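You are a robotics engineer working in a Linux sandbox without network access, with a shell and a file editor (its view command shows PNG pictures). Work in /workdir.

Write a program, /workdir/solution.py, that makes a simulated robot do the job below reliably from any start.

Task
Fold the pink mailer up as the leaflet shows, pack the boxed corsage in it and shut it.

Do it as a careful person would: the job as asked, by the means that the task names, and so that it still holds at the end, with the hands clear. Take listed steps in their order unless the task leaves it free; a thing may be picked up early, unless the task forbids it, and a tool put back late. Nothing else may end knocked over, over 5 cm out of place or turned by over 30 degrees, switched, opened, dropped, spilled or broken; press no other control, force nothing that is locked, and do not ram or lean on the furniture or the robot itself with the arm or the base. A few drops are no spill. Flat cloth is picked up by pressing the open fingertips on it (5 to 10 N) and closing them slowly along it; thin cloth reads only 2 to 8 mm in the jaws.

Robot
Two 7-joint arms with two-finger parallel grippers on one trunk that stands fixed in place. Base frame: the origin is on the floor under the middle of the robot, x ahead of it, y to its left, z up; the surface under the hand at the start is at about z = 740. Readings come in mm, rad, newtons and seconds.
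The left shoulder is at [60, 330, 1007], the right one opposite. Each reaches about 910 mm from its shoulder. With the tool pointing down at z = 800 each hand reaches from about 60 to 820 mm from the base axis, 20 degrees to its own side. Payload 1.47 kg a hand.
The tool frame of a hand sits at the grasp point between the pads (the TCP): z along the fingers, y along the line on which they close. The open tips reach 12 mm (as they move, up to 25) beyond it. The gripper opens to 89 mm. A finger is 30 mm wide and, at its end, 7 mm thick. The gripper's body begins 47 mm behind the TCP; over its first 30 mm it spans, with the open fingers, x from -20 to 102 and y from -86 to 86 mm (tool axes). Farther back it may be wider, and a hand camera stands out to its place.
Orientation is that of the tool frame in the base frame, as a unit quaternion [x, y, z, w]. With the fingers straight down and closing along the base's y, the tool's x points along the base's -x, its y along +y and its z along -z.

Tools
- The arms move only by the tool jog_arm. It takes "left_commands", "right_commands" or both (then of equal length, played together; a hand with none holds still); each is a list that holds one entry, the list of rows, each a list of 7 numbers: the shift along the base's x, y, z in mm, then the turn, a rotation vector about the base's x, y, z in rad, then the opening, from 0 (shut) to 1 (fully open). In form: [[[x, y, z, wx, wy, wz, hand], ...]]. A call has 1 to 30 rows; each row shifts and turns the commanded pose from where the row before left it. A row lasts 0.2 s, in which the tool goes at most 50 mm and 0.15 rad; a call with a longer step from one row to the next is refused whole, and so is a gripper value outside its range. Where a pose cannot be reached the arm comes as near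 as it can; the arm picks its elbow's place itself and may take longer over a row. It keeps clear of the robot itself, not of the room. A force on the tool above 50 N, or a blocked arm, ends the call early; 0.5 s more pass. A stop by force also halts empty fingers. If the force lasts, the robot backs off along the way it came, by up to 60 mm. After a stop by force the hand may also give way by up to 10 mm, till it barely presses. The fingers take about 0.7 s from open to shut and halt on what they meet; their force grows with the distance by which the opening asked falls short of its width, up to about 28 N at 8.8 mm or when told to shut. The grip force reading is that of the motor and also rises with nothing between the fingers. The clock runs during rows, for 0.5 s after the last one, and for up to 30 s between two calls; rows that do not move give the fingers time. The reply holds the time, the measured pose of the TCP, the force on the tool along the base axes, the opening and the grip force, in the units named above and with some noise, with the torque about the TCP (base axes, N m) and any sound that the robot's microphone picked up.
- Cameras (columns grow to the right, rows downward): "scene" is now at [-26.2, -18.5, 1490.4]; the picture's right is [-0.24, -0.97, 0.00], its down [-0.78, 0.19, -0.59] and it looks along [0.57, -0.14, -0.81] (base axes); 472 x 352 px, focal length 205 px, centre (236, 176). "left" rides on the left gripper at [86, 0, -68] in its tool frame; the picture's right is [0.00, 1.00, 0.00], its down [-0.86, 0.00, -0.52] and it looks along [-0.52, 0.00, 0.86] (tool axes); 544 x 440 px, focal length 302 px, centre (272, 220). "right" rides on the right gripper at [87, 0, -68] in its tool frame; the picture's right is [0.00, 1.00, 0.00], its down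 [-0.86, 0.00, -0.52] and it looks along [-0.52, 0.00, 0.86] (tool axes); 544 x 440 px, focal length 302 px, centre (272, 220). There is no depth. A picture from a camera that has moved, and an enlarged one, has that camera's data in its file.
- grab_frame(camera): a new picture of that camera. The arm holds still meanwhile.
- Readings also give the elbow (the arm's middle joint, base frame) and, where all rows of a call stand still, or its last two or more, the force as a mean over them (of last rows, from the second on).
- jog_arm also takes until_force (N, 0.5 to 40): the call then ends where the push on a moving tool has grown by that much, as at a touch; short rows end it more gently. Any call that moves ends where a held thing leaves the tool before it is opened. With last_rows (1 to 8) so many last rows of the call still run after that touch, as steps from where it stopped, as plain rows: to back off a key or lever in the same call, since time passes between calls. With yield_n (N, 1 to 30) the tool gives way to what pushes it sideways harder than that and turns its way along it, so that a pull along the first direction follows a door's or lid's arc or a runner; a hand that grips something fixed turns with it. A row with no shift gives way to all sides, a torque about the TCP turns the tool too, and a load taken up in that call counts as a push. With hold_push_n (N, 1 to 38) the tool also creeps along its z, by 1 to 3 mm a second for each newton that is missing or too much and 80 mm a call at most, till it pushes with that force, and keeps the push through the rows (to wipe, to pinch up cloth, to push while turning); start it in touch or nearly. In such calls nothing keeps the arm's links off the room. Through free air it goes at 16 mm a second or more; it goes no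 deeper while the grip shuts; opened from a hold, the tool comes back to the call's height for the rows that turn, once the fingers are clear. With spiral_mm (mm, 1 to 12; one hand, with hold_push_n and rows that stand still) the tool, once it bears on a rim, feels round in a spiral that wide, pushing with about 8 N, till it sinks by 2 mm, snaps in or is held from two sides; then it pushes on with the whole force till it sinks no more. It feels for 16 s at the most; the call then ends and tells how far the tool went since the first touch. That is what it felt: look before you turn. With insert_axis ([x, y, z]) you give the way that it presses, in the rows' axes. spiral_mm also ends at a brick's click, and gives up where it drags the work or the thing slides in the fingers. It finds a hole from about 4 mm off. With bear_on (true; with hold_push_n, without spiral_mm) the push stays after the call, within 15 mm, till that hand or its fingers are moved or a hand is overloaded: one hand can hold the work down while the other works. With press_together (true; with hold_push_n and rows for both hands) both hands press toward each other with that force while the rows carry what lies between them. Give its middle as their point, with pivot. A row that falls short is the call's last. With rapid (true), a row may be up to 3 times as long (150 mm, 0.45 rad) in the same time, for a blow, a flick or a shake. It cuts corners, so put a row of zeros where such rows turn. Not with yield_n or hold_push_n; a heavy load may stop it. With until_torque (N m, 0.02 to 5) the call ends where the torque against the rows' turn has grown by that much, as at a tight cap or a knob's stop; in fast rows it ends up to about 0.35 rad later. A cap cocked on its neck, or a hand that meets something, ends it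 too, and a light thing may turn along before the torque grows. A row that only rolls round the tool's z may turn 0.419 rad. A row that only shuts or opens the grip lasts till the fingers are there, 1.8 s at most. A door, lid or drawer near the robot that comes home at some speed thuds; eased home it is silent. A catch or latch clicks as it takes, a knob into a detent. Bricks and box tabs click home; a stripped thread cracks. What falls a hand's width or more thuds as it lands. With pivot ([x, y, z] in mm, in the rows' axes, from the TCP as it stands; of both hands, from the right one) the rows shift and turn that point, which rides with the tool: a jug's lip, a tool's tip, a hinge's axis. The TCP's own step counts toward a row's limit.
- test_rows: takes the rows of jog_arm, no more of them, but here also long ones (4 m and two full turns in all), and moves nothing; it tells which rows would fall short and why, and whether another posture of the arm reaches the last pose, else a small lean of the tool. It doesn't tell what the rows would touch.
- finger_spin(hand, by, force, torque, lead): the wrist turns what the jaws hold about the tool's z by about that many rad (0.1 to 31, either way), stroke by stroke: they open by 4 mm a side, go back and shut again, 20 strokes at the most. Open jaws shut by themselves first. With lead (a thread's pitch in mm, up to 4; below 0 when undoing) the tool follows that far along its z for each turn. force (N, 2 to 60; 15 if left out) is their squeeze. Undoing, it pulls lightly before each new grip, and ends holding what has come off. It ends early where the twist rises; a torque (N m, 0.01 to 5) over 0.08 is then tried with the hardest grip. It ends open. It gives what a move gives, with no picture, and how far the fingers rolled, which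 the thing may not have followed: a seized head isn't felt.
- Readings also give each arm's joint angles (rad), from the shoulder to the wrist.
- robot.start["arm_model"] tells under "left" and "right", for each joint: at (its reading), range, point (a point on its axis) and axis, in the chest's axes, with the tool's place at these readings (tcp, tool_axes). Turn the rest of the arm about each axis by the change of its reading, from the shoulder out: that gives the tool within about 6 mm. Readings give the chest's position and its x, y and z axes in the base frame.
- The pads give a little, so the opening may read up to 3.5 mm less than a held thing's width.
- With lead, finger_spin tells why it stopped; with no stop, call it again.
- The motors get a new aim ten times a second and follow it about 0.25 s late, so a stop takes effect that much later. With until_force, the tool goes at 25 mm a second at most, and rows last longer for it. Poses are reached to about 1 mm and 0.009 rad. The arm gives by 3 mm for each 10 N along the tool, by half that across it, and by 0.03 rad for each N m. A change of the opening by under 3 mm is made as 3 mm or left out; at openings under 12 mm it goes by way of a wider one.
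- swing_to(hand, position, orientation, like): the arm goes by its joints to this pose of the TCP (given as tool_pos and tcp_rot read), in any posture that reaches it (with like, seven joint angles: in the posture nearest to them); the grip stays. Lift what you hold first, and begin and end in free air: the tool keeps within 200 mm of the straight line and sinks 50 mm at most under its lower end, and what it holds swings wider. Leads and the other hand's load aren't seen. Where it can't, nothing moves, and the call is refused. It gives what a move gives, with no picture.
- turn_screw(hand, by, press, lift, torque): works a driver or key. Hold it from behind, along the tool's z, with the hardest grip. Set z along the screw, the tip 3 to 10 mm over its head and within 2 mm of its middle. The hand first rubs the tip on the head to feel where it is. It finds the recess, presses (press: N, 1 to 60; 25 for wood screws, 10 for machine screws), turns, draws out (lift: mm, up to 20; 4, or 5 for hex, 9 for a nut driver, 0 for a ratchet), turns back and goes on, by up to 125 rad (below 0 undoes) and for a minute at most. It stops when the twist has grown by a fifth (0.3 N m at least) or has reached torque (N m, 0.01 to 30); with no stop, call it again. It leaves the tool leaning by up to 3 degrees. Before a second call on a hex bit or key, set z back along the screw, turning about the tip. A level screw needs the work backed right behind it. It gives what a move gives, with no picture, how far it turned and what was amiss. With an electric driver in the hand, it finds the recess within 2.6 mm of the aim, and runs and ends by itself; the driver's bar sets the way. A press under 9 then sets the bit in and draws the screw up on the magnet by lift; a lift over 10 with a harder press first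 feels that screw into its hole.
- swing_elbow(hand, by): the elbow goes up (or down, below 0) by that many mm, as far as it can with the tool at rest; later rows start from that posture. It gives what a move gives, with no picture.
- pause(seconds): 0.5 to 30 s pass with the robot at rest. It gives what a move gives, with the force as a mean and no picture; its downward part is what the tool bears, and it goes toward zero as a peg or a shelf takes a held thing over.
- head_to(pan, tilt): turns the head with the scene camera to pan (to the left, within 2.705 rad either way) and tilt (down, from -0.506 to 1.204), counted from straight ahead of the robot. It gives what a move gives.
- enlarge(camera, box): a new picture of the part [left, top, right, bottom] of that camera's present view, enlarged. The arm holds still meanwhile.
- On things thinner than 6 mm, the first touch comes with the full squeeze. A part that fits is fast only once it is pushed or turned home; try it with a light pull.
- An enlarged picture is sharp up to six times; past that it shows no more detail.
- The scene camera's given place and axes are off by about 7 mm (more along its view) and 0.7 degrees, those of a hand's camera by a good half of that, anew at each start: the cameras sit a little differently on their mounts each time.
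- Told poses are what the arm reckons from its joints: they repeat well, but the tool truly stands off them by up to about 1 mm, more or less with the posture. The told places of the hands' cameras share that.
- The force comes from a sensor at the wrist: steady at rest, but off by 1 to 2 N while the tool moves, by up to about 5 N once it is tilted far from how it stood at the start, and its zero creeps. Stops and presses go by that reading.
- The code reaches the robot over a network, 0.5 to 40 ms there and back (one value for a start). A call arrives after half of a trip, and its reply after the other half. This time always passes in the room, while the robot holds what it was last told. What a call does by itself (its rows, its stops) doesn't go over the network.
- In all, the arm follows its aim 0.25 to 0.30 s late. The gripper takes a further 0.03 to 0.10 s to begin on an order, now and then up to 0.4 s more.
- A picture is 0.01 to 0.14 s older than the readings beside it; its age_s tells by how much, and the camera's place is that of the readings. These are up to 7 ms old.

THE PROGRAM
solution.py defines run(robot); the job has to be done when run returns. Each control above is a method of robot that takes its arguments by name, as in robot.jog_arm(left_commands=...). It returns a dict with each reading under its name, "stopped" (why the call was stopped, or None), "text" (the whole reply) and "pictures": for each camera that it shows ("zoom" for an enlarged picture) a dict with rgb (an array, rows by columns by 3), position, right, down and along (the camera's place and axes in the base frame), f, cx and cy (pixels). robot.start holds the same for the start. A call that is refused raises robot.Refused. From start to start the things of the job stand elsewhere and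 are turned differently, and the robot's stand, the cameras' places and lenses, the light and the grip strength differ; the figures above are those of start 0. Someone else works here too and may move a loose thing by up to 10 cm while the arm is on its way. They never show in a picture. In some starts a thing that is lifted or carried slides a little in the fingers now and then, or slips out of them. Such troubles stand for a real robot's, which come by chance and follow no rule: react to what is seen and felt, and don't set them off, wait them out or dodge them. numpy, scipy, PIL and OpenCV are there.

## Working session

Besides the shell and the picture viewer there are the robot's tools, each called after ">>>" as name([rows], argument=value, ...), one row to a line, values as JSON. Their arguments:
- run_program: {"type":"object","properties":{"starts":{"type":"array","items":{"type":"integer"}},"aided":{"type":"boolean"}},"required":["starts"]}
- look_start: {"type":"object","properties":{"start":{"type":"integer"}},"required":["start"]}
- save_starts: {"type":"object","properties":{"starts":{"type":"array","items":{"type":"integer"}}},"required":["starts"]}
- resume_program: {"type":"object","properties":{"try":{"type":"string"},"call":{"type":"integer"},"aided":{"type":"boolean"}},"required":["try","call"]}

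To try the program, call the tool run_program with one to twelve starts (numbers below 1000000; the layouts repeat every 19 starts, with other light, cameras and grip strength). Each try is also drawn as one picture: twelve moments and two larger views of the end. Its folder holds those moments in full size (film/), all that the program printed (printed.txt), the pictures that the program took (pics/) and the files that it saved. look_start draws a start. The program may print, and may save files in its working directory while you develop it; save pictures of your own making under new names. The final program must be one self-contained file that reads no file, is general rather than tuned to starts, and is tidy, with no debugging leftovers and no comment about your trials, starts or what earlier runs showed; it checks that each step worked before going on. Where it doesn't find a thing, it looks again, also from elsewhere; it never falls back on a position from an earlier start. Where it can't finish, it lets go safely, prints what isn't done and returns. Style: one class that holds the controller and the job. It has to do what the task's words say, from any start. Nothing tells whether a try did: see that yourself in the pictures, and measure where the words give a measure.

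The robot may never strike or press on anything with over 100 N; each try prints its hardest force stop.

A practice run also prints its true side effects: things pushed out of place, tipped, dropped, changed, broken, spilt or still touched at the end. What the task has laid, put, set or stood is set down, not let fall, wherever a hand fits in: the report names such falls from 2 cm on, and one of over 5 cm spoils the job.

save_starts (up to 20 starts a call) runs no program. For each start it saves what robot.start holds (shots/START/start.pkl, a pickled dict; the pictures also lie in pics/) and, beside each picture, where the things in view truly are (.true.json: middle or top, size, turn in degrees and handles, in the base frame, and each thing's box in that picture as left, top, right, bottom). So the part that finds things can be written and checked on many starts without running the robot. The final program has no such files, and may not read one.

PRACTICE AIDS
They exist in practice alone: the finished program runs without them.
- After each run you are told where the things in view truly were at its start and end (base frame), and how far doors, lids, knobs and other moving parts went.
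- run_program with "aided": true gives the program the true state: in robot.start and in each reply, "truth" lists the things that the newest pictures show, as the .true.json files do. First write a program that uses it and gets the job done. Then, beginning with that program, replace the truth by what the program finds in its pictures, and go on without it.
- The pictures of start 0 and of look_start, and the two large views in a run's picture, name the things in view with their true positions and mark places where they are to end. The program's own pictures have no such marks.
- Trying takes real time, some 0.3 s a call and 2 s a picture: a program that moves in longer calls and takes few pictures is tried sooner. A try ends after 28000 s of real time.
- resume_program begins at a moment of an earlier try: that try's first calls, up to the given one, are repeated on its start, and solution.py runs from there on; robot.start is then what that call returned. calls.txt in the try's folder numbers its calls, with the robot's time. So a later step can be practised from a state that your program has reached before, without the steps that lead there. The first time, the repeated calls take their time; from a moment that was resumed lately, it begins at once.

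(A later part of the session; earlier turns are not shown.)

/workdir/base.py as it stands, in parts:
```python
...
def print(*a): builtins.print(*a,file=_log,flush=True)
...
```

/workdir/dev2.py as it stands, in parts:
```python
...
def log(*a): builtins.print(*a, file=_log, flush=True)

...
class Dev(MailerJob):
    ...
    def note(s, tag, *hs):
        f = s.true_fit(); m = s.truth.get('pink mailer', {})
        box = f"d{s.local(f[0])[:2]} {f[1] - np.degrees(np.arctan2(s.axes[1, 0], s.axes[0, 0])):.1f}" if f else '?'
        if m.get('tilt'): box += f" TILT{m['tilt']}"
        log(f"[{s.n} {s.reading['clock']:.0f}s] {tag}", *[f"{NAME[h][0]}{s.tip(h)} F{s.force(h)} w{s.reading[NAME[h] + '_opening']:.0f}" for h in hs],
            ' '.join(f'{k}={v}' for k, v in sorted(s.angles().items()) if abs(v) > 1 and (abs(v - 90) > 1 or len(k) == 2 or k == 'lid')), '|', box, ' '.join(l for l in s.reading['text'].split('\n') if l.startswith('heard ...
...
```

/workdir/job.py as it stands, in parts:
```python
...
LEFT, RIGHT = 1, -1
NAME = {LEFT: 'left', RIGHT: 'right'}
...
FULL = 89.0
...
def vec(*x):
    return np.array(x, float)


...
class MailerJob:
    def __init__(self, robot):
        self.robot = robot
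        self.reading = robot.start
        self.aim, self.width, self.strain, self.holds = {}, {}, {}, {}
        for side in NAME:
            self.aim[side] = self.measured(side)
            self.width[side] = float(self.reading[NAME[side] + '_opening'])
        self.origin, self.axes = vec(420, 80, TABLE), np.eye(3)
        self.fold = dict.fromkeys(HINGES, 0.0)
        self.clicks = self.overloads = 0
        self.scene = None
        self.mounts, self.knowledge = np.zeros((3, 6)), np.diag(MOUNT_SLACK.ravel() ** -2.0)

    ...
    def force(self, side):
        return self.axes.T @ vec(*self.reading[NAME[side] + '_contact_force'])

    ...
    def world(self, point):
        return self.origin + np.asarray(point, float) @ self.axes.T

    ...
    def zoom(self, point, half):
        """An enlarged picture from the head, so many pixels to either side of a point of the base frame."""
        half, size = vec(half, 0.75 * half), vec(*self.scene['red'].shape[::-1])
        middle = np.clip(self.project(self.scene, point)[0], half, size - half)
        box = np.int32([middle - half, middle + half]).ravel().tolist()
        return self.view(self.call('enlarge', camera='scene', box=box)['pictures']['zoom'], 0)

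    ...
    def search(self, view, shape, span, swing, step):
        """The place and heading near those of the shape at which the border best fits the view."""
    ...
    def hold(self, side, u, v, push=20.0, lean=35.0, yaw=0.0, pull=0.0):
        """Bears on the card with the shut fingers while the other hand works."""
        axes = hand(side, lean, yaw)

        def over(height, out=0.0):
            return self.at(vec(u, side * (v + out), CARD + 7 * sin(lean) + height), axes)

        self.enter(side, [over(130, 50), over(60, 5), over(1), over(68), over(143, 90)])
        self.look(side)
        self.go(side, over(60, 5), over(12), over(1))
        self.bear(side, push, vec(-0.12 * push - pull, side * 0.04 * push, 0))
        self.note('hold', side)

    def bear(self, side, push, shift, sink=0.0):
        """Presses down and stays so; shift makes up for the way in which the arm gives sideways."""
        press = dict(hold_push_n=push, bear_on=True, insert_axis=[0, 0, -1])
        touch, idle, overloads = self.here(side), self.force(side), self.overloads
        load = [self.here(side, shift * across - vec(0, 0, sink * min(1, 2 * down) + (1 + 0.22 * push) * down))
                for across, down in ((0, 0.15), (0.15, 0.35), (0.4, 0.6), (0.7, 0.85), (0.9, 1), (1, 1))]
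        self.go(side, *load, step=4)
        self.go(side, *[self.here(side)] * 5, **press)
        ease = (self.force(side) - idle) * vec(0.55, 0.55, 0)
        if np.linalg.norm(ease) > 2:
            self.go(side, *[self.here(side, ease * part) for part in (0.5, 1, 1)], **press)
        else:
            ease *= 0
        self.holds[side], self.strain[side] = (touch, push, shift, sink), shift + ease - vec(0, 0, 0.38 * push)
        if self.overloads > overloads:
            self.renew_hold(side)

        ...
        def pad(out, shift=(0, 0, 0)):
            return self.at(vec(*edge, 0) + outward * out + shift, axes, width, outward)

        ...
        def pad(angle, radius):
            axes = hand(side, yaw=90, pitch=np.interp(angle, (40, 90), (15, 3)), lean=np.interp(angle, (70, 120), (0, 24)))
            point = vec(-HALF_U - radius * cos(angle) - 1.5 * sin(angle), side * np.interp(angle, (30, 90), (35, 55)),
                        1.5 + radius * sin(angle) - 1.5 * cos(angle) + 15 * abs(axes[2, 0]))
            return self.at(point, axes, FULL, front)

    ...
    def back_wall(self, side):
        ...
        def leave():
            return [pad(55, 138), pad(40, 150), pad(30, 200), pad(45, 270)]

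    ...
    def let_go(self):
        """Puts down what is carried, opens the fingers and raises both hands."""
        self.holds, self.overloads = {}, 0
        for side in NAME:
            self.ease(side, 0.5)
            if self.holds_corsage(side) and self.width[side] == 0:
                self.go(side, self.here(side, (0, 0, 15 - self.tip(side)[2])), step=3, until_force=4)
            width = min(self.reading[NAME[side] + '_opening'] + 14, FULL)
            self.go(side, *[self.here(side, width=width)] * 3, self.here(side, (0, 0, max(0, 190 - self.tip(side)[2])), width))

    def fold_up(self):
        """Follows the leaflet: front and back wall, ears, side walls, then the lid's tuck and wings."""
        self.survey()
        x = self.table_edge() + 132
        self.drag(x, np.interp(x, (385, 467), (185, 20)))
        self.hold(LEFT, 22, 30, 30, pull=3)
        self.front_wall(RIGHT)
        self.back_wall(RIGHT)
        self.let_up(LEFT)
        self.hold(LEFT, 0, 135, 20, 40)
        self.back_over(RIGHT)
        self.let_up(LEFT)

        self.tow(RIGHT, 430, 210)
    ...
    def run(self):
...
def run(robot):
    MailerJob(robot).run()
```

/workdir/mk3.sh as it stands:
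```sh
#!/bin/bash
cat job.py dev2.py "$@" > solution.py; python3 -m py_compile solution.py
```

>>> run_program(starts=[101,104,106,110], aided=true)

```text
start 101: the program ran to its end; ended at 142 s after 107 calls; force stops 4, the hardest at 50 N; side effects: none; picture: runs/088_start101/film.png
truly, at the start (base frame, mm): pink mailer middle [358.0, -1.0, 741.0], turned -65.0 degrees; boxed corsage middle [480.0, -274.0, 757.0], turned 47.0 degrees; pink mailer inside top [362.0, 1.0, 743.0], turned -65.0 degrees; pink mailer left lid wing middle [470.0, 165.0, 741.0], turned to 0.0 degrees (shut 90.0, open 0.0); pink mailer lid middle [513.0, 71.0, 741.0], turned to -0.0 degrees (shut 90.0, open 0.0); pink mailer back wall middle [436.0, 35.0, 741.0], turned to -0.0 degrees (shut 90.0, open 0.0); pink mailer left back ear middle [387.0, 139.0, 741.0], turned to 0.0 degrees (shut 90.0, open 0.0); pink mailer tuck flap middle [586.0, 104.0, 741.0], turned to -0.0 degrees (shut 90.0, open 0.0); pink mailer left outer wall middle [306.0, 111.0, 741.0], turned to -0.0 degrees (shut 90.0, open 0.0); pink mailer left wall top middle [293.0, 141.0, 741.0], turned to 0.0 degrees (shut 90.0, open 0.0); pink mailer right lid wing middle [557.0, -23.0, 741.0], turned to 0.0 degrees (shut 90.0, open 0.0); pink mailer right back ear middle [483.0, -70.0, 741.0], turned to 0.0 degrees (shut 90.0, open 0.0); pink mailer left inner wall middle [279.0, 170.0, 741.0], turned to 0.0 degrees (shut 90.0, open 0.0); pink mailer right inner wall middle [437.0, -171.0, 741.0], turned to 0.0 degrees (shut 90.0, open 0.0); pink mailer left front ear middle [233.0, 68.0, 741.0], turned to -0.0 degrees (shut 90.0, open 0.0); pink mailer right outer wall middle [409.0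, -112.0, 741.0], turned to -0.0 degrees (shut 90.0, open 0.0)
truly, at the end (base frame, mm): pink mailer middle [382.0, 195.0, 741.0], turned -83.0 degrees; boxed corsage middle [480.0, -274.0, 757.0], turned 47.0 degrees; pink mailer inside top [386.0, 195.0, 743.0], turned -83.0 degrees; pink mailer right front ear middle [334.0, 74.0, 769.0], turned to -1.1 degrees (shut 90.0, open 0.0); pink mailer front wall middle [321.0, 188.0, 770.0], turned to 80.1 degrees (shut 90.0, open 0.0); pink mailer left front ear middle [307.0, 302.0, 769.0], turned to -1.1 degrees (shut 90.0, open 0.0); pink mailer right outer wall middle [396.0, 73.0, 742.0], turned to 0.0 degrees (shut 90.0, open 0.0); pink mailer right wall top middle [400.0, 40.0, 742.0], turned to -0.0 degrees (shut 90.0, open 0.0); pink mailer right inner wall middle [404.0, 8.0, 742.0], turned to -0.0 degrees (shut 90.0, open 0.0); pink mailer back wall middle [468.0, 205.0, 742.0], turned to 0.0 degrees (shut 90.0, open 0.0); pink mailer left outer wall middle [368.0, 317.0, 742.0], turned to 0.2 degrees (shut 90.0, open 0.0); pink mailer left back ear middle [453.0, 319.0, 742.0], turned to 1.3 degrees (shut 90.0, open 0.0); pink mailer left wall top middle [364.0, 350.0, 742.0], turned to -0.1 degrees (shut 90.0, open 0.0); pink mailer right back ear middle [479.0, 91.0, 742.0], turned to 0.9 degrees (shut 90.0, open 0.0); pink mailer left inner wall middle [360.0, 382.0, 742.0], turned to -0.0 degrees (shut 90.0, open 0.0); pink mailer lid middle [551.0, 215.0, 742.0], turned to -0.0 degrees (shut 90.0, open 0.0)
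truly, parts that move: pink mailer left lid wing turns from 90 (shut) to 0 (open) degrees: 0 at the start, 0 to 0.2 on the way, 0.1 at the end; pink mailer lid turns from 90 (shut) to 0 (open) degrees: -0 at the start, -0.1 to -0 on the way, -0 at the end; pink mailer back wall turns from 90 (shut) to 0 (open) degrees: -0 at the start, -0 to 0.1 on the way, 0 at the end; pink mailer left back ear turns from 90 (shut) to 0 (open) degrees: 0 at the start, 0 to 1.4 on the way, 1.3 at the end; pink mailer tuck flap turns from 90 (shut) to 0 (open) degrees: -0 at the start, -0 to -0 on the way, -0 at the end; pink mailer left outer wall turns from 90 (shut) to 0 (open) degrees: -0 at the start, -0 to 0.8 on the way, 0.2 at the end; pink mailer left wall top turns from 90 (shut) to 0 (open) degrees: 0 at the start, -0.1 to 0 on the way, -0.1 at the end; pink mailer right lid wing turns from 90 (shut) to 0 (open) degrees: 0 at the start, 0 to 0.2 on the way, 0.2 at the end
Not done: folding the mailer, packing the corsage, shutting the mailer (test of giving up).

start 104: the program ran to its end; ended at 313 s after 195 calls; force stops 1, the hardest at 50 N; side effects: mailer right side is still touched; mailer right inner is still touched; picture: runs/088_start104/film.png
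truly, at the start (base frame, mm): pink mailer middle [390.0, 40.0, 741.0], turned -119.0 degrees; boxed corsage middle [541.0, -298.0, 757.0], turned -149.0 degrees; pink mailer inside top [393.0, 38.0, 743.0], turned -119.0 degrees; pink mailer left outer wall middle [450.0, 147.0, 741.0], turned to -0.0 degrees (shut 90.0, open 0.0); pink mailer left wall top middle [466.0, 175.0, 741.0], turned to 0.0 degrees (shut 90.0, open 0.0); pink mailer left inner wall middle [482.0, 204.0, 741.0], turned to 0.0 degrees (shut 90.0, open 0.0); pink mailer left front ear middle [372.0, 181.0, 741.0], turned to -0.0 degrees (shut 90.0, open 0.0); pink mailer left back ear middle [520.0, 98.0, 741.0], turned to 0.0 degrees (shut 90.0, open 0.0); pink mailer front wall middle [315.0, 81.0, 741.0], turned to 0.0 degrees (shut 90.0, open 0.0); pink mailer right lid wing middle [488.0, -135.0, 741.0], turned to 0.0 degrees (shut 90.0, open 0.0); pink mailer back wall middle [465.0, -3.0, 741.0], turned to -0.0 degrees (shut 90.0, open 0.0); pink mailer left lid wing middle [590.0, 46.0, 741.0], turned to 0.0 degrees (shut 90.0, open 0.0); pink mailer right back ear middle [407.0, -102.0, 741.0], turned to 0.0 degrees (shut 90.0, open 0.0); pink mailer lid middle [538.0, -44.0, 741.0], turned to -0.0 degrees (shut 90.0, open 0.0); pink mailer tuck flap middle [609.0, -83.0, 741.0], turned to -0.0 degrees (shut 90.0, open 0.0); pink mailer right outer wall middle [330.0, -68.0, 741.0], turned to -0.0 degrees (shut 90.0, open 0.0)
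truly, at the end (base frame, mm): pink mailer middle [433.0, 180.0, 853.0], turned -90.0 degrees; boxed corsage middle [541.0, -298.0, 757.0], turned -149.0 degrees; pink mailer inside top [437.0, 181.0, 854.0], turned -90.0 degrees; pink mailer right wall top middle [432.0, 130.0, 952.0], turned to 40.0 degrees (shut 90.0, open 0.0); pink mailer right outer wall middle [432.0, 113.0, 925.0], turned to 88.2 degrees (shut 90.0, open 0.0); pink mailer right inner wall middle [432.0, 133.0, 924.0], turned to 112.8 degrees (shut 90.0, open 0.0); pink mailer right front ear middle [398.0, 117.0, 923.0], turned to 89.2 degrees (shut 90.0, open 0.0); pink mailer right lid wing middle [494.0, 147.0, 1004.0], turned to -1.1 degrees (shut 90.0, open 0.0); pink mailer left lid wing middle [494.0, 327.0, 902.0], turned to -0.2 degrees (shut 90.0, open 0.0); pink mailer lid middle [494.0, 237.0, 952.0], turned to 3.5 degrees (shut 90.0, open 0.0); pink mailer tuck flap middle [495.0, 276.0, 1023.0], turned to -0.2 degrees (shut 90.0, open 0.0); pink mailer back wall middle [491.0, 195.0, 879.0], turned to 85.0 degrees (shut 90.0, open 0.0); pink mailer front wall middle [373.0, 194.0, 877.0], turned to 85.0 degrees (shut 90.0, open 0.0); pink mailer left front ear middle [398.0, 273.0, 834.0], turned to 89.9 degrees (shut 90.0, open 0.0); pink mailer left back ear middle [467.0, 274.0, 835.0], turned to 89.9 degrees (shut 90.0, open 0.0); pink mailer left outer wall middle [433.0, 288.0, 792.0], turned to 0.8 degrees (shut 90.0, open 0.0)
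truly, parts that move: pink mailer left outer wall turns from 90 (shut) to 0 (open) degrees: -0 at the start, -0.1 to 0.8 on the way, 0.8 at the end; pink mailer left wall top turns from 90 (shut) to 0 (open) degrees: 0 at the start, 0 to 1 on the way, 0.9 at the end; pink mailer left inner wall turns from 90 (shut) to 0 (open) degrees: 0 at the start, 0 to 0 on the way, -0 at the end; pink mailer left front ear turns from 90 (shut) to 0 (open) degrees: -0 at the start, -8 to 156.4 on the way, 89.9 at the end; pink mailer left back ear turns from 90 (shut) to 0 (open) degrees: 0 at the start, -3.5 to 157.6 on the way, 89.9 at the end; pink mailer front wall turns from 90 (shut) to 0 (open) degrees: 0 at the start, 0 to 138.7 on the way, 85 at the end; pink mailer right lid wing turns from 90 (shut) to 0 (open) degrees: 0 at the start, -3.3 to 3.6 on the way, -1.1 at the end; pink mailer back wall turns from 90 (shut) to 0 (open) degrees: -0 at the start, -0 to 137 on the way, 85 at the end
Not done: folding the mailer, packing the corsage, shutting the mailer (test of giving up).

start 106: the program ran to its end; ended at 141 s after 103 calls; force stops 3, the hardest at 50 N; side effects: none; picture: runs/088_start106/film.png
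truly, at the start (base frame, mm): pink mailer middle [393.0, 168.0, 741.0], turned -52.0 degrees; boxed corsage middle [565.0, -144.0, 757.0], turned 178.0 degrees; pink mailer inside top [396.0, 170.0, 743.0], turned -52.0 degrees; pink mailer left back ear middle [388.0, 311.0, 741.0], turned to 0.0 degrees (shut 90.0, open 0.0); pink mailer left lid wing middle [463.0, 355.0, 741.0], turned to 0.0 degrees (shut 90.0, open 0.0); pink mailer back wall middle [460.0, 221.0, 741.0], turned to -0.0 degrees (shut 90.0, open 0.0); pink mailer lid middle [527.0, 273.0, 741.0], turned to -0.0 degrees (shut 90.0, open 0.0); pink mailer left outer wall middle [317.0, 265.0, 741.0], turned to -0.0 degrees (shut 90.0, open 0.0); pink mailer left wall top middle [296.0, 290.0, 741.0], turned to 0.0 degrees (shut 90.0, open 0.0); pink mailer left inner wall middle [276.0, 316.0, 741.0], turned to 0.0 degrees (shut 90.0, open 0.0); pink mailer right inner wall middle [509.0, 20.0, 741.0], turned to 0.0 degrees (shut 90.0, open 0.0); pink mailer right front ear middle [397.0, 25.0, 741.0], turned to -0.0 degrees (shut 90.0, open 0.0); pink mailer tuck flap middle [590.0, 323.0, 741.0], turned to -0.0 degrees (shut 90.0, open 0.0); pink mailer right wall top middle [489.0, 45.0, 741.0], turned to 0.0 degrees (shut 90.0, open 0.0); pink mailer right outer wall middle [469.0, 71.0, 741.0], turned to -0.0 degrees (shut 90.0, open 0.0); pink mailer left front ear middle [255.0, 206.0, 741.0], turned to -0.0 degrees (shut 90.0, open 0.0)
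truly, at the end (base frame, mm): pink mailer middle [376.0, 192.0, 741.0], turned -86.0 degrees; boxed corsage middle [565.0, -144.0, 757.0], turned 178.0 degrees; pink mailer inside top [380.0, 192.0, 743.0], turned -86.0 degrees; pink mailer right lid wing middle [539.0, 100.0, 799.0], turned to 1.4 degrees (shut 90.0, open 0.0); pink mailer tuck flap middle [601.0, 208.0, 838.0], turned to -0.1 degrees (shut 90.0, open 0.0); pink mailer lid middle [531.0, 203.0, 798.0], turned to 0.4 degrees (shut 90.0, open 0.0); pink mailer front wall middle [315.0, 187.0, 770.0], turned to 81.6 degrees (shut 90.0, open 0.0); pink mailer right back ear middle [465.0, 83.0, 756.0], turned to 0.8 degrees (shut 90.0, open 0.0); pink mailer back wall middle [458.0, 198.0, 756.0], turned to 29.6 degrees (shut 90.0, open 0.0); pink mailer left front ear middle [307.0, 302.0, 769.0], turned to -0.9 degrees (shut 90.0, open 0.0); pink mailer left lid wing middle [524.0, 306.0, 799.0], turned to 0.0 degrees (shut 90.0, open 0.0); pink mailer left back ear middle [448.0, 312.0, 756.0], turned to 0.9 degrees (shut 90.0, open 0.0); pink mailer left outer wall middle [367.0, 314.0, 742.0], turned to 0.2 degrees (shut 90.0, open 0.0); pink mailer left wall top middle [365.0, 347.0, 742.0], turned to -0.1 degrees (shut 90.0, open 0.0); pink mailer right front ear middle [324.0, 73.0, 769.0], turned to -0.9 degrees (shut 90.0, open 0.0); mailer leaflet middle [809.0, 23.0, 873.0], turned -109.0 degrees
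truly, parts that move: pink mailer left back ear turns from 90 (shut) to 0 (open) degrees: 0 at the start, 0 to 1 on the way, 0.9 at the end; pink mailer left lid wing turns from 90 (shut) to 0 (open) degrees: 0 at the start, 0 to 0 on the way, 0 at the end; pink mailer back wall turns from 90 (shut) to 0 (open) degrees: -0 at the start, -0 to 67.8 on the way, 29.6 at the end; pink mailer lid turns from 90 (shut) to 0 (open) degrees: -0 at the start, -1.6 to 10.7 on the way, 0.4 at the end; pink mailer left outer wall turns from 90 (shut) to 0 (open) degrees: -0 at the start, -0 to 0.5 on the way, 0.2 at the end; pink mailer left wall top turns from 90 (shut) to 0 (open) degrees: 0 at the start, -0.1 to 0 on the way, -0.1 at the end; pink mailer left inner wall turns from 90 (shut) to 0 (open) degrees: 0 at the start, 0 to 0 on the way, -0 at the end; pink mailer right inner wall turns from 90 (shut) to 0 (open) degrees: 0 at the start, 0 to 0 on the way, -0 at the end
Not done: folding the mailer, packing the corsage, shutting the mailer (short).

start 110: the program ran to its end; ended at 164 s after 127 calls; force stops 4, the hardest at 50 N; side effects: none; picture: runs/088_start110/film.png
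truly, at the start (base frame, mm): pink mailer middle [362.0, 100.0, 741.0], turned -53.0 degrees; boxed corsage middle [578.0, -127.0, 757.0], turned -17.0 degrees; pink mailer inside top [365.0, 102.0, 743.0], turned -53.0 degrees; pink mailer left lid wing middle [435.0, 286.0, 741.0], turned to 0.0 degrees (shut 90.0, open 0.0); pink mailer left back ear middle [360.0, 243.0, 741.0], turned to 0.0 degrees (shut 90.0, open 0.0); pink mailer lid middle [497.0, 203.0, 741.0], turned to -0.0 degrees (shut 90.0, open 0.0); pink mailer tuck flap middle [562.0, 252.0, 741.0], turned to -0.0 degrees (shut 90.0, open 0.0); pink mailer back wall middle [430.0, 152.0, 741.0], turned to -0.0 degrees (shut 90.0, open 0.0); pink mailer right front ear middle [364.0, -43.0, 741.0], turned to -0.0 degrees (shut 90.0, open 0.0); pink mailer left outer wall middle [287.0, 198.0, 741.0], turned to -0.0 degrees (shut 90.0, open 0.0); pink mailer left wall top middle [267.0, 224.0, 741.0], turned to 0.0 degrees (shut 90.0, open 0.0); pink mailer right wall top middle [456.0, -24.0, 741.0], turned to 0.0 degrees (shut 90.0, open 0.0); pink mailer left inner wall middle [248.0, 250.0, 741.0], turned to 0.0 degrees (shut 90.0, open 0.0); pink mailer right inner wall middle [476.0, -50.0, 741.0], turned to 0.0 degrees (shut 90.0, open 0.0); pink mailer right outer wall middle [436.0, 2.0, 741.0], turned to -0.0 degrees (shut 90.0, open 0.0); pink mailer right lid wing middle [561.0, 121.0, 741.0], turned to 0.0 degrees (shut 90.0, open 0.0)
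truly, at the end (base frame, mm): pink mailer middle [380.0, 194.0, 742.0], turned -85.0 degrees; boxed corsage middle [578.0, -127.0, 757.0], turned -17.0 degrees; pink mailer inside top [384.0, 194.0, 743.0], turned -85.0 degrees; pink mailer right lid wing middle [544.0, 105.0, 800.0], turned to 1.4 degrees (shut 90.0, open 0.0); pink mailer tuck flap middle [603.0, 214.0, 840.0], turned to 0.2 degrees (shut 90.0, open 0.0); pink mailer lid middle [534.0, 208.0, 799.0], turned to 0.5 degrees (shut 90.0, open 0.0); pink mailer right back ear middle [471.0, 87.0, 756.0], turned to 1.0 degrees (shut 90.0, open 0.0); pink mailer front wall middle [319.0, 188.0, 770.0], turned to 81.1 degrees (shut 90.0, open 0.0); pink mailer back wall middle [462.0, 201.0, 756.0], turned to 30.0 degrees (shut 90.0, open 0.0); pink mailer left front ear middle [308.0, 302.0, 769.0], turned to -0.8 degrees (shut 90.0, open 0.0); mailer leaflet middle [786.0, 83.0, 873.0], turned -79.0 degrees; pink mailer left back ear middle [450.0, 315.0, 756.0], turned to 1.1 degrees (shut 90.0, open 0.0); pink mailer left lid wing middle [525.0, 311.0, 799.0], turned to 0.0 degrees (shut 90.0, open 0.0); pink mailer left outer wall middle [368.0, 316.0, 742.0], turned to 0.3 degrees (shut 90.0, open 0.0); pink mailer left wall top middle [365.0, 349.0, 742.0], turned to -0.1 degrees (shut 90.0, open 0.0); pink mailer right outer wall middle [391.0, 71.0, 742.0], turned to 0.2 degrees (shut 90.0, open 0.0)
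truly, parts that move: pink mailer left lid wing turns from 90 (shut) to 0 (open) degrees: 0 at the start, 0 to 0 on the way, 0 at the end; pink mailer left back ear turns from 90 (shut) to 0 (open) degrees: 0 at the start, 0 to 1.1 on the way, 1.1 at the end; pink mailer lid turns from 90 (shut) to 0 (open) degrees: -0 at the start, -1.9 to 10.7 on the way, 0.5 at the end; pink mailer tuck flap turns from 90 (shut) to 0 (open) degrees: -0 at the start, -0 to 0.2 on the way, 0.2 at the end; pink mailer back wall turns from 90 (shut) to 0 (open) degrees: -0 at the start, -0 to 68.1 on the way, 30 at the end; pink mailer right front ear turns from 90 (shut) to 0 (open) degrees: -0 at the start, -7.3 to 0.1 on the way, -0.8 at the end; pink mailer left outer wall turns from 90 (shut) to 0 (open) degrees: -0 at the start, -0 to 0.6 on the way, 0.3 at the end; pink mailer left wall top turns from 90 (shut) to 0 (open) degrees: 0 at the start, -0.1 to 0 on the way, -0.1 at the end
Not done: folding the mailer, packing the corsage, shutting the mailer (short).
```

```bash
cd /workdir && for s in 106 110 101; do echo "=== $s"; cut -c1-230 runs/088_start$s/log.txt | grep -v -E 'plan (left|right) stay' | tail -42; done
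```

```text
=== 106
[24 29s] edge 231.0 0.82  | d[-0.4  0.8] 0.1 
[36 46s] squeeze -2 floor -0.1 0.7 l[ 80.  157.4   1.3] F[0.1 3.1 0.7] w0 r[  80.4 -157.9    1.7] F[ 0.1 -3.   0.1] w0  | d[-0.3  0.2] 0.1 
[37 49s] dragged l[146.9 106.7   1.3] F[ 1.9  2.2 -0.2] w0 r[ -47.9 -140.2    1.1] F[-1.7 -2.2  0.2] w0  | d[-14.1  32.9] -38.2 
[40 51s] drag miss [ 0.1 -0.1  0. ] 0.0  | d[-1.   0.1] -0.0 
[47 62s] hold l[18.8 30.9  3.9] F[-2.9  0.1 29. ] w0  | d[-1.5  1.1] -0.0 
STOP 53 stopped in row 7 (left hand): the force on the tool passed its limit at 50 N (the readings are from after the stop); the
[56 74s] hold renewed l[21.8 29.2  4. ] F[-1.7  0.9 30.9] w0  | d[3.6 1.3] 1.5 
[57 75s] flicked 1.0 r[-37.3 -35.   51.1] F[-0.2 -0.2  0. ] w89  | d[3.6 1.3] 1.5 
STOP 63 stopped in row 5 (left hand): the force on the tool passed its limit at 50 N (the readings are from after the stop); the
[66 86s] hold renewed l[18.5 27.6  3.9] F[-0.  -0.9 29.4] w0  | d[2.9 1.1] 1.1 
[67 87s] flicked 0.6 r[-34.4 -35.   51.3] F[-0.3  0.   0. ] w89 fw=3 | d[3.1 1.1] 1.3 
STOP 73 stopped in row 5 (left hand): the force on the tool passed its limit at 50 N (the readings are from after the stop); the
[76 97s] hold renewed l[14.5 26.4  3.9] F[-2.1  0.2 30.2] w0 fw=4 | d[3.3 2. ] 1.2 
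[77 99s] flicked 0.6 r[-36.1 -35.6  49.6] F[-4.7 -1.6  0.5] w89 fw=59 | d[5.4 2.7] 1.8 
[81 104s] front wall over r[ 21.9 -54.3  40.6] F[-5.  -1.1  6.9] w89 l[10.5 24.3  4. ] F[-0.7  0.8 29.9] w0 fw=138 lfe=-5 rfe=-5 | d[-0.8  0.3] -0.1 
[85 114s] front wall done fw=82 | d[-0.8  0.5] -0.1 
[92 125s] flicked 0.8 r[121.  -95.2 106.7] F[0.2 0.1 0.4] w89 bw=6 fw=82 lid=-2 | d[-2.   0.8] -0.6 
[96 130s] back wall over r[  54.6 -104.3  129. ] F[ 1.3 -1.1  0.7] w89 l[10.3 24.5  4. ] F[-1.5  0.8 29.8] w0 bw=67 fw=82 lid=11 rlw=3 | d[-1.   0.4] -0.1 
OFF 98 right [ -6.5  -0.  -27.8] 0.016 [0. 0. 0.] clock: 134.4
left_tool_pos: [383.9, 229.9, 763.7]
left_tcp_rot: [0.001, 0.952, -0.306, 0.008]
left_contact_force: [-2.1, 0.5, 30.4]
left_still pressin
    left elbow [ 144.   316.2 1291.9] q [ 21.   7. -20. 153.  67.  41. 122.]
    right elbow [ 287.9 -154.  1083. ] q [ 34.  65.  18.  23. -12.  98. -48.]
OFF 102 right [ -0.9  -0.5 -18. ] 0.0 [-0.  -0.1  0. ] 
[102 141s] after l[ 10.2  22.7 188.5] F[-0.1 -0.1  0. ] w14 r[ 196.4 -105.2  172. ] F[-0.  -0.1  0. ] w89 bw=30 fw=82 | d[0.3 1.1] 0.1 
[103 141s] after l[ 10.2  22.7 188.5] F[-0.1 -0.1  0. ] w14 r[ 196.4 -105.2  172. ] F[-0.  -0.1  0. ] w89 bw=30 fw=82 | d[0.3 1.1] 0.1 
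errs [ 0.8 -0.3  0. ] [0.2 0.1 0.1]
real 253
=== 110
STOP 69 stopped in row 5 (left hand): the force on the tool passed its limit at 50 N (the readings are from after the stop); the
[72 88s] hold renewed l[18.4 25.7  3.8] F[-0.5 -1.5 29.4] w0  | d[6.  1.6] 1.2 
STOP 73 stopped in row 2 (left hand): the force on the tool passed its limit at 50 N (the readings are from after the stop); the
[76 93s] hold renewed l[18.6 27.7  4. ] F[-0.8  0.1 29.8] w0  | d[6.  1.6] 1.2 
[77 94s] flicked 0.4 r[-33.6 -35.2  50.5] F[-0.  -0.2 -0.1] w89  | d[6.  1.6] 1.2 
STOP 83 stopped in row 5 (left hand): the force on the tool passed its limit at 50 N (the readings are from after the stop); the
[86 104s] hold renewed l[14.2 25.   4. ] F[ 0.2 -1.5 29.2] w0  | d[7.2 1.8] 1.3 
[87 106s] flicked 0.3 r[-30.6 -35.5  50.5] F[-0.  -0.3  0.2] w89  | d[7.2 1.8] 1.3 
[93 113s] flicked 0.3 r[-36.3 -34.9  51.3] F[-0.3 -0.1  0.2] w89 fw=8 | d[2.1 0.4] 0.9 
[99 120s] flicked 0.5 r[-36.  -35.4  49.5] F[-3.1 -0.2 -1.7] w89 fw=64 | d[2.4 0.5] 0.6 
[103 126s] front wall over r[ 22.4 -54.1  41.4] F[-5.5 -2.2  8.4] w89 l[ 6.8 23.   3.9] F[ 2.3  1.3 30.6] w0 fw=137 lfe=-4 rfe=-4 | d[ 0.3 -0.5] 0.0 
[107 136s] front wall done fw=81 | d[ 0.2 -0.5] -0.1 
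[114 147s] flicked 0.4 r[119.2 -93.8 106.4] F[-0.1 -0.2  0. ] w89 bw=6 fw=81 lid=-2 | d[-1.1 -0.1] -0.7 
[118 152s] back wall over r[  53.7 -103.9  129.6] F[1.2 0.1 0.1] w89 l[ 6.1 22.4  3.9] F[ 1.   0.9 29. ] w0 bw=68 fw=81 lid=11 rlw=3 | d[ 0.2 -0.5] -0.2 
OFF 120 right [-15.5  -0.9 -67. ] 0.046 [-0.3 -0.3 -0.2] clock: 156.9
left_tool_pos: [383.1, 230.1, 763.6]
left_tcp_rot: [0.003, 0.952, -0.305, 0.006]
left_contact_force: [0.3, 0.5, 29.4]
left_still pressing
    left elbow [ 144.1  314.8 1292. ] q [ 23.   7. -21. 153.  67.  42. 122.]
    right elbow [ 290.  -160.1 1089.2] q [ 34.  64.  17.  32. -10.  92. -48.]
OFF 124 right [ -0.7  -1.3 -51. ] 0.0 [ 0.2 -0.   0. ] clock: 164.1
left_tool_pos: [382.6, 229.1, 948.4]
left_tcp_rot: [0.0, 0.954, -0.301, -0.001]
left_contact_force: [0.1, -0.3, -0.4]
left_wrist_torque: 
    left elbow [ -16.   366.8 1292.1] q [ 15. -26. -17. 149.  32.  60. 162.]
    right elbow [ 289.  -158.1 1087.9] q [ 34.  65.  17.  30. -10.  94. -48.]
TROUBLE RuntimeError('short') line 1293, in let_go
    self.go(side, *[self.here(side, width=width)] * 3, self.here(side, (0, 0, max(0, 190 - self.tip(side)[2])), width))
    ~~~~~~~^^^^^^^^^^^^^^^^^^^^^^^^^^^^^^^^^^^^^^^^^^^^^^^^^^^^^^^^^^^^^^^^^^^^^^^^^^^^^^^^^^^^^^^^^^^^^^^^^^^^^^^^^^^^
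  File "solution.py", line 245, in go
    return self.move({side: list(way)}, **options)
           ~~~~~~~~~^^^^^^^^^^^^^^^^^^^^^^^^^^^^^^
  File "solution.py", line 1377, in move
    if np.linalg.norm(e) > 25: s.arms(); raise RuntimeError('short')
                                         ^^^^^^^^^^^^^^^^^^^^^^^^^^^
RuntimeError: short

[124 164s] end l[  5.2  21.2 188. ] F[ 0.1 -0.3 -0.4] w14 r[ 187.3 -106.1  139. ] F[ 0.2 -0.   0. ] w89 bw=30 fw=81 | d[0.4 0.4] -0.2 
errs [-0.5  0.3  0. ] [0.2 0.2 0.1]
real 308
=== 101
[24 28s] edge 230.0 0.77  | d[ 0.4 -0.1] -0.0 
[36 44s] squeeze -2 floor -0.1 -0.7 l[ 79.7 157.7   1.2] F[0.3 2.8 0.7] w0 r[  80.  -157.8    0.3] F[-0.1 -3.1  0. ] w0  | d[ 1.  -0.2] -0.0 
[37 48s] dragged l[221.7 276.5   1.8] F[1.3 2.9 0. ] w0 r[88.9 -9.4  0.7] F[-1.4 -3.3  0.1] w0  | d[ 83.5 167.4] -24.8 
[40 50s] drag miss [-0.1  0.8  0. ] -0.2  | d[0.5 0.3] -0.1 
[47 61s] hold l[19.9 30.6  3.7] F[-3.4 -0.5 29.1] w0  | d[0.2 0.6] -0.2 
STOP 53 stopped in row 7 (left hand): the force on the tool passed its limit at 50 N (the readings are from after the stop); the
[56 73s] hold renewed l[20.8 29.9  4. ] F[-2.7  0.3 30.4] w0  | d[3.6 1.6] 1.3 
[57 75s] flicked -0.2 r[-35.2 -34.8  50.3] F[-0.1 -0.  -0.1] w89  | d[3.6 1.6] 1.3 
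STOP 63 stopped in row 5 (left hand): the force on the tool passed its limit at 50 N (the readings are from after the stop); the
[66 85s] hold renewed l[18.7 27.5  3.8] F[-0.7 -1.7 29.4] w0  | d[4.3 1.7] 1.0 
[67 87s] flicked -0.3 r[-32.9 -35.3  50.8] F[-0.2  0.   0. ] w89  | d[4.3 1.7] 1.0 
STOP 73 stopped in row 7 (left hand): the force on the tool passed its limit at 50 N (the readings are from after the stop); the
[76 97s] hold renewed l[14.9 27.5  3.7] F[-2.5  0.2 30.2] w0  | d[5.6 1.7] 1.9 
[77 98s] flicked -0.5 r[-33.3 -35.2  50.2] F[-0.2 -0.2 -0.1] w89  | d[5.6 1.9] 1.8 
STOP 83 stopped in row 4 (left hand): the force on the tool passed its limit at 50 N (the readings are from after the stop); the
[86 108s] hold renewed l[10.6 23.5  3.9] F[-0.5 -1.7 29.3] w0  | d[5.4 1.6] 1.3 
[87 110s] flicked -0.1 r[-30.4 -35.   51.2] F[-0.1 -0.1  0.1] w89  | d[8. 2.] 2.4 
[93 118s] flicked -0.3 r[-36.1 -34.2  50.2] F[ 0.2 -0.1  0.3] w89 fw=20 | d[1.8 0.5] 0.5 
OFF 97 right [-2.1  1.5  4.3] 0.009 [-5.  -1.4  8.2] 
[97 123s] front wall over r[ 22.6 -53.5  41.9] F[-5.  -1.4  8.2] w89 l[ 5.  22.5  3.9] F[ 1.6  0.6 30.3] w0 fw=136 lfe=-2 rfe=-2 | d[0.5 0.4] 0.0 
[101 133s] front wall done fw=80 | d[0.7 0.3] 0.0 
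[102 135s] INJECT back_wall l[ 5.2 22.2  3.9] F[ 0.8  1.8 31.1] w0 r[ -57.  -131.3  139.8] F[-0.2 -0.2  0. ] w89 fw=80 | d[0.7 0.3] 0.0 
[106 142s] after l[  3.6  20.5 186.8] F[-0.4  0.3  0. ] w14 r[ -56.5 -131.4  190.2] F[-0.2 -0.2  0. ] w89 fw=80 | d[0.8 1.3] 0.0 
[107 142s] after l[  3.6  20.5 186.8] F[-0.4  0.3  0. ] w14 r[ -56.5 -131.4  190.2] F[-0.2 -0.2  0. ] w89 fw=80 | d[0.8 1.3] 0.0 
errs [-0.6 -0.3  0. ] [0.2 0.1 0.1]
real 250
```

```bash
cd /workdir && for d in runs/08[0146]_start* runs/088_start*; do python3 - $d <<'EOF'
import sys, re, json, numpy as np
d = sys.argv[1]
L = open(d + '/log.txt').read().split('\n')
out = []; edge = None; n0 = None
for l in L:
    m = re.search(r'edge (\d+)', l)
    if m: edge = m[1]
    m = re.match(r'\[(\d+) .*\] hold l', l)
    if m and n0 is None: n0 = int(m[1]); hold = re.search(r'l\[.*?\] F\[.*?\]', l)[0]
    if n0 and l.startswith('STOP'): out.append('S' + re.search(r'row (\d+)', l)[1] if 'row' in l else 'S?')
    if n0 and 'flicked' in l:
        m = re.search(r'fw=(\d+)', l); out.append('f' + (m[1] if m else '0') + re.search(r'd\[ *(\S+)', l)[1].join('()'))
    if 'front wall over' in l: break
try:
    q = [json.loads(x) for x in open(d + '/q.jsonl')]
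    r = [x for x in q if x['n'] == n0][0]
    print(d[5:], edge, np.round(r['left_tool_pos'][:2]), np.degrees(r['left_joint angles']).round().astype(int), hold[hold.index('F'):], ' '.join(out))
except Exception as e: print(d, edge, out, e)
EOF
done
```

```text
080_start0 None [476.  90.] [ 11  21  10 131  68  32 138] F[-2.2  2.2 34.9] f0(0.) f58(4.)
080_start11 None [377. 229.] [ 22   6 -20 154  68  41 121] F[-0.3 -2.8 35.2] f57(1.4)
080_start17 None [443. 155.] [-12  17  26 141  63  31 134] F[-1.5 -1.9 34.6] f22(2.)
080_start7 None [332. 230.] [ -1  -1   4 162  68  39 120] F[-1.  -2.6 37.2] S7
081_start10 None [340. 231.] [  9   0  -7 161  68  39 121] F[-2.9 -0.4 35.1] f21(2.2)
081_start14 None [479.  71.] [ 17  23   6 130  72  32 139] F[ 0.6  0.5 31.1] f56(2.4)
081_start24 None [372. 232.] [  76  -89 -106  153  -77   55 -140] F[ 1.9 -0.8 34.9] f0(1.) f0(0.) f60(2.)
081_start37 None [328. 230.] [-116   98   72  161  -84   66 -139] F[ 1.5  1.3 33.6] f21(1.2)
084_start193 231 [381. 230.] [ 23   6 -21 153  68  42 121] F[ 1.  -0.7 33.1] f12(1.3) f66(0.8)
084_start194 280 [434. 176.] [ 19  13  -9 143  71  39 127] F[-0.4 -0.5 32.4] f57(3.3)
084_start196 231 [382. 231.] [  5   6  -4 153  66  40 122] F[ 0.9  0.  34.1] f21(1.9)
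084_start198 180 [332. 230.] [ 15  -1 -12 162  68  39 120] F[-0.6 -1.1 36.2] f23(3.2)
086_start199 231 [383. 231.] [-11   6  13 153  63  39 124] F[-2.9 -1.7 34.8] S7 f0(3.5) S7 f0(3.4) f60(2.6)
086_start202 280 [431. 176.] [ 19  13  -9 143  71  39 127] F[ 1.1  0.3 33.1] f22(3.3)
086_start203 230 [382. 231.] [  7   6  -6 153  65  40 122] F[-1.4 -0.5 35.6] f19(3.5)
086_start205 231 [382. 231.] [-10   6  12 153  64  39 123] F[-0.2 -1.3 32.7] S7 f0(2.6) S5 f56(3.6)
088_start101 230 [381. 230.] [  7   6  -5 153  65  41 123] F[-3.4 -0.5 29.1] S7 f0(3.6) S5 f0(4.3) S7 f0(5.6) S4 f0(8.) f20(1.8)
088_start104 230 [384. 231.] [-11   6  12 153  63  39 124] F[-2.2 -1.8 30. ] S5 f0(3.1) f21(4.1)
088_start106 231 [381. 230.] [ 22   6 -20 153  67  42 122] F[-2.9  0.1 29. ] S7 f0(3.6) S5 f3(3.1) S5 f59(5.4)
088_start110 230 [381. 230.] [ 23   7 -22 153  67  42 122] F[-2.8 -0.  29.1] f0(1.1) S7 f0(5.7) S5 S2 f0(6.) S5 f0(7.2) f8(2.1) f64(2.4)
```

```bash
cd /workdir && python3 - <<'EOF'
import json, numpy as np
np.set_printoptions(precision=1, suppress=True, linewidth=200)
q = [json.loads(x) for x in open('runs/088_start101/q.jsonl')]
for r in q:
    if 44 <= r['n'] <= 64:
        kw = r['kw']; k = [a for a in kw if a.endswith('commands')]
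        print(r['n'], r['tool'], k[0][:1] if k else '', {a: b for a, b in kw.items() if not a.endswith('commands')} if r['tool']=='jog_arm' else '', 'L', np.array(r['left_tool_pos']), np.array(r['left_contact_force']), np.array(r['left_wrist_torque']), 'R', np.array(r['right_tool_pos']), np.array(r['right_contact_force']))
        if r['n'] in (53,): print(np.array(kw[k[0]][0])[:, :3].T)
print([k for k in q[50] if 'still' in k], [q[50][k] for k in q[50] if 'still' in k])
EOF
```

```text
45 jog_arm l {} L [384.2 229.4 768. ] [0.  0.5 0.1] [ 0. -0. -0.] R [441.5  21.  934.8] [ 0.  -0.1 -0.1]
46 jog_arm l {} L [381.1 230.4 764.5] [ 2.6 -0.1  8.3] [-0.1 -0.1  0. ] R [441.4  21.1 934.8] [-0.1 -0.2 -0.1]
47 jog_arm l {'hold_push_n': 30, 'bear_on': True, 'insert_axis': [0, 0, -1]} L [381.2 230.5 763.4] [-3.4 -0.5 29.1] [-0.2  0.1  0.1] R [441.1  20.9 935. ] [ 0.  -0.2  0. ]
48 jog_arm r {} L [381.2 230.5 763.4] [-3.3 -0.5 28.8] [-0.2  0.1  0. ] R [282.4 151.3 883.4] [ 0.1 -0.1  0.1]
51 jog_arm r {} L [381.2 230.5 763.4] [-3.4 -0.3 29.1] [-0.2  0.1  0. ] R [282.1 151.8 757.7] [-0.1  0.   0.1]
52 jog_arm r {'until_force': 2} L [381.3 230.5 763.4] [-3.3 -0.3 28.9] [-0.2  0.1  0. ] R [282.6 151.2 753.4] [-0.3 -0.2 -0.1]
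53 jog_arm r {} L [382.6 232.4 764.5] [-1.8  1.7  4.8] [-0.  0.  0.] R [294.5 151.4 752.9] [-0.2 -1.   2.2]
[[ 7.1  6.   6.   0.   0.   0.3  2.5  5.   7.9  8.6]
 [ 0.2 -0.  -0.   0.   0.  -0.  -0.  -0.  -0.  -0. ]
 [ 0.  -0.4 -0.4  0.   1.5  5.4 11.9 12.8 11.   7.5]]
54 jog_arm l {} L [383.1 229.  766.9] [-0.2  0.4  0. ] [ 0. -0.  0.] R [294.2 151.6 752.9] [ 0.  -0.6  0.7]
55 jog_arm l {} L [381.8 229.9 764.1] [ 4.  -0.6  9.4] [-0.1 -0.1  0. ] R [294.  151.5 753. ] [-0.2  0.   0.2]
56 jog_arm l {'hold_push_n': 30, 'bear_on': True, 'insert_axis': [0, 0, -1]} L [381.7 230.2 763.7] [-2.7  0.3 30.4] [-0.2  0.1  0.1] R [294.1 151.4 753.2] [-0.2 -0.1  0. ]
57 jog_arm r {} L [381.7 230.2 763.7] [-2.7  0.2 30.5] [-0.2  0.1  0. ] R [325.5 151.5 802.4] [-0.1  0.  -0.1]
58 jog_arm r {} L [381.7 230.2 763.7] [-2.4  0.3 30. ] [-0.2  0.1  0. ] R [273.8 151.7 802.3] [ 0.  -0.1  0. ]
61 jog_arm r {} L [381.8 230.2 763.7] [-2.4  0.1 29.9] [-0.2  0.1  0. ] R [286.5 151.9 756.9] [0.  0.1 0.1]
62 jog_arm r {'until_force': 2} L [381.8 230.2 763.7] [-2.6  0.3 30.2] [-0.2  0.1  0. ] R [285.9 151.6 753.3] [ 0.3 -0.3  0.8]
63 jog_arm r {} L [382.8 231.7 764.9] [-0.2  1.6  3.3] [ 0.1 -0.  -0. ] R [296.4 151.3 752.9] [ 0.1 -0.1  0. ]
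64 jog_arm l {} L [383.4 228.4 766.5] [-0.4  0.4  0.2] [ 0.  -0.1  0. ] R [296.  151.4 752.9] [-0.1 -0.2  0.1]
[] []
```

```bash
cd /workdir && for d in runs/08[46]_start* runs/088_start*; do python3 - $d <<'EOF'
import sys, re
d = sys.argv[1]
L = open(d + '/log.txt').read().split('\n')
out = []
for i, l in enumerate(L):
    m = re.match(r'\[(\d+) (\d+)s\] plan (\w+) stay (\S+) best (\S+)\+(\S+) (\[.*?\])', l)
    if m and min(float(m[4]), float(m[5])) > 0.85:
        nxt = next((re.sub(r'^\[.*?\] ', '', x)[:14] for x in L[i+1:] if x.startswith('[') and 'plan' not in x), '')
        out.append(f'{m[2]}s {m[3][0]} {m[4]}>{m[5]} ({nxt})')
    m = re.match(r'OFF (\d+) (\w+) \[(.*?)\]', l)
    if m and max(abs(float(v)) for v in m[3].split()) > 9: out.append('OFF' + m[1] + m[2][0] + '[' + ' '.join(m[3].split()) + ']')
print(d[5:], re.search(r'edge (\d+)', '\n'.join(L))[1], '; '.join(out))
EOF
done
```

```text
084_start193 231 392s r 1.33>0.93 (tuck flap over)
084_start194 280 371s r 1.33>0.93 (tuck flap over); 541s r 1.19>0.86 (searched [0. 0); OFF351r[-26.6 -18.3 -7.8]
084_start196 231 384s r 1.28>0.93 (tuck flap over); 463s r 1.15>0.92 (corsage held r); 496s r 1.30>1.02 (drawn r[-45.7 )
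084_start198 180 375s r 1.29>0.93 (tuck flap over)
086_start199 231 402s r 1.29>0.93 (tuck flap over)
086_start202 280 381s r 1.23>0.94 (tuck flap over)
086_start203 230 375s r 1.24>0.93 (tuck flap over)
086_start205 231 396s r 1.24>0.93 (tuck flap over)
088_start101 230 
088_start104 230 4s r 4.27>0.90 (edge 230.0 0.9)
088_start106 231 OFF98r[-6.5 -0. -27.8]; OFF102r[-0.9 -0.5 -18.]
088_start110 230 OFF120r[-15.5 -0.9 -67.]; OFF124r[-0.7 -1.3 -51.]
```

```bash
cd /workdir && grep -h plan runs/088_start106/log.txt runs/088_start110/log.txt | cut -c1-120; python3 - <<'EOF'
s = open('job.py').read()
def rep(a, b):
    global s
    assert s.count(a) == 1, (a, s.count(a))
    s = s.replace(a, b)
rep("return [pad(55, 138), pad(40, 150), pad(30, 200), pad(45, 270)]", "return [pad(55, 138), pad(40, 150), pad(30, 195), pad(52, 215)]")
rep("        self.bear(side, push, vec(-0.12 * push - pull, side * 0.04 * push, 0))", "        self.bear(side, push, vec(-0.12 * push - pull, side * 0.04 * push, 0), pull=pull)")
rep('''    def bear(self, side, push, shift, sink=0.0):
        """Presses down and stays so; shift makes up for the way in which the arm gives sideways."""
''', '''    def bear(self, side, push, shift, sink=0.0, pull=0.0):
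        """Presses down and stays so, pulling toward the robot with so many newtons.
        The shift makes up for the way in which the arm gives sideways."""
''')
rep("        ease = (self.force(side) - idle) * vec(0.55, 0.55, 0)\n        if np.linalg.norm(ease) > 2:",
    "        ease = (self.force(side) - idle - (pull, 0, 0)) * vec(0.55, 0.55, 0)\n        if np.linalg.norm(ease) > (1 if pull else 2):")
rep("self.holds[side], self.strain[side] = (touch, push, shift, sink), shift + ease - vec(0, 0, 0.38 * push)",
    "self.holds[side], self.strain[side] = (touch, push, shift, sink, pull), shift + ease - vec(0, 0, 0.38 * push)\n        self.holder = side")
rep("        self.clicks = self.overloads = 0\n", "        self.clicks = self.overloads = 0\n        self.holder = LEFT\n")
rep("self.hold(LEFT, 22, 30, 30, pull=3)", "self.hold(LEFT, 22, 30, 30, pull=4)")
rep('''        """Puts down what is carried, opens the fingers and raises both hands."""
        self.holds, self.overloads = {}, 0
        for side in NAME:
''', '''        """Puts down what is carried, opens the fingers and raises both hands, the one that holds the mailer last."""
        self.overloads = 0
        for side in (-self.holder, self.holder):
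''')
rep("_opening'] + 14, FULL)", "_opening'] + 30, FULL)")
open('job.py', 'w').write(s)
EOF
cat > t7.py <<'EOF'
START=0
def main(j):
    x = round(j.robot.start['left_tool_pos'][0])
    name = {435: 'latch'}.get(x, 'back_over')
    def fail(*a, **k):
        j.note('INJECT ' + name, LEFT, RIGHT); raise RuntimeError('test of giving up')
    setattr(j, name, fail)
    j.run(); j.note('after', LEFT, RIGHT); j.zoom(j.world((0, 0, 50)), 70); j.note('after', LEFT, RIGHT)
EOF
./mk3.sh t7.py
```

```text
[3 4s] plan right stay 0.83 best 0.28+0.00 [ -17.  -10.   47.  120.    8.   67. -103.]  | d[-10.8   6.4] -1.8 
[40 51s] plan left stay 2.80 best 0.49+0.00 [ 18. -19. -28. 151.  31.  56. 151.]  | d[-1.   0.1] -0.0 
[3 4s] plan right stay 1.80 best 0.28+0.00 [ -15.  -17.   36.  127.   10.   67. -115.]  | d[4.6 2.7] -2.7 
[40 47s] plan left stay 1.75 best 0.49+0.00 [ 17. -20. -28. 151.  31.  56. 151.]  | d[ 0.5 -0.5] 0.1 
```

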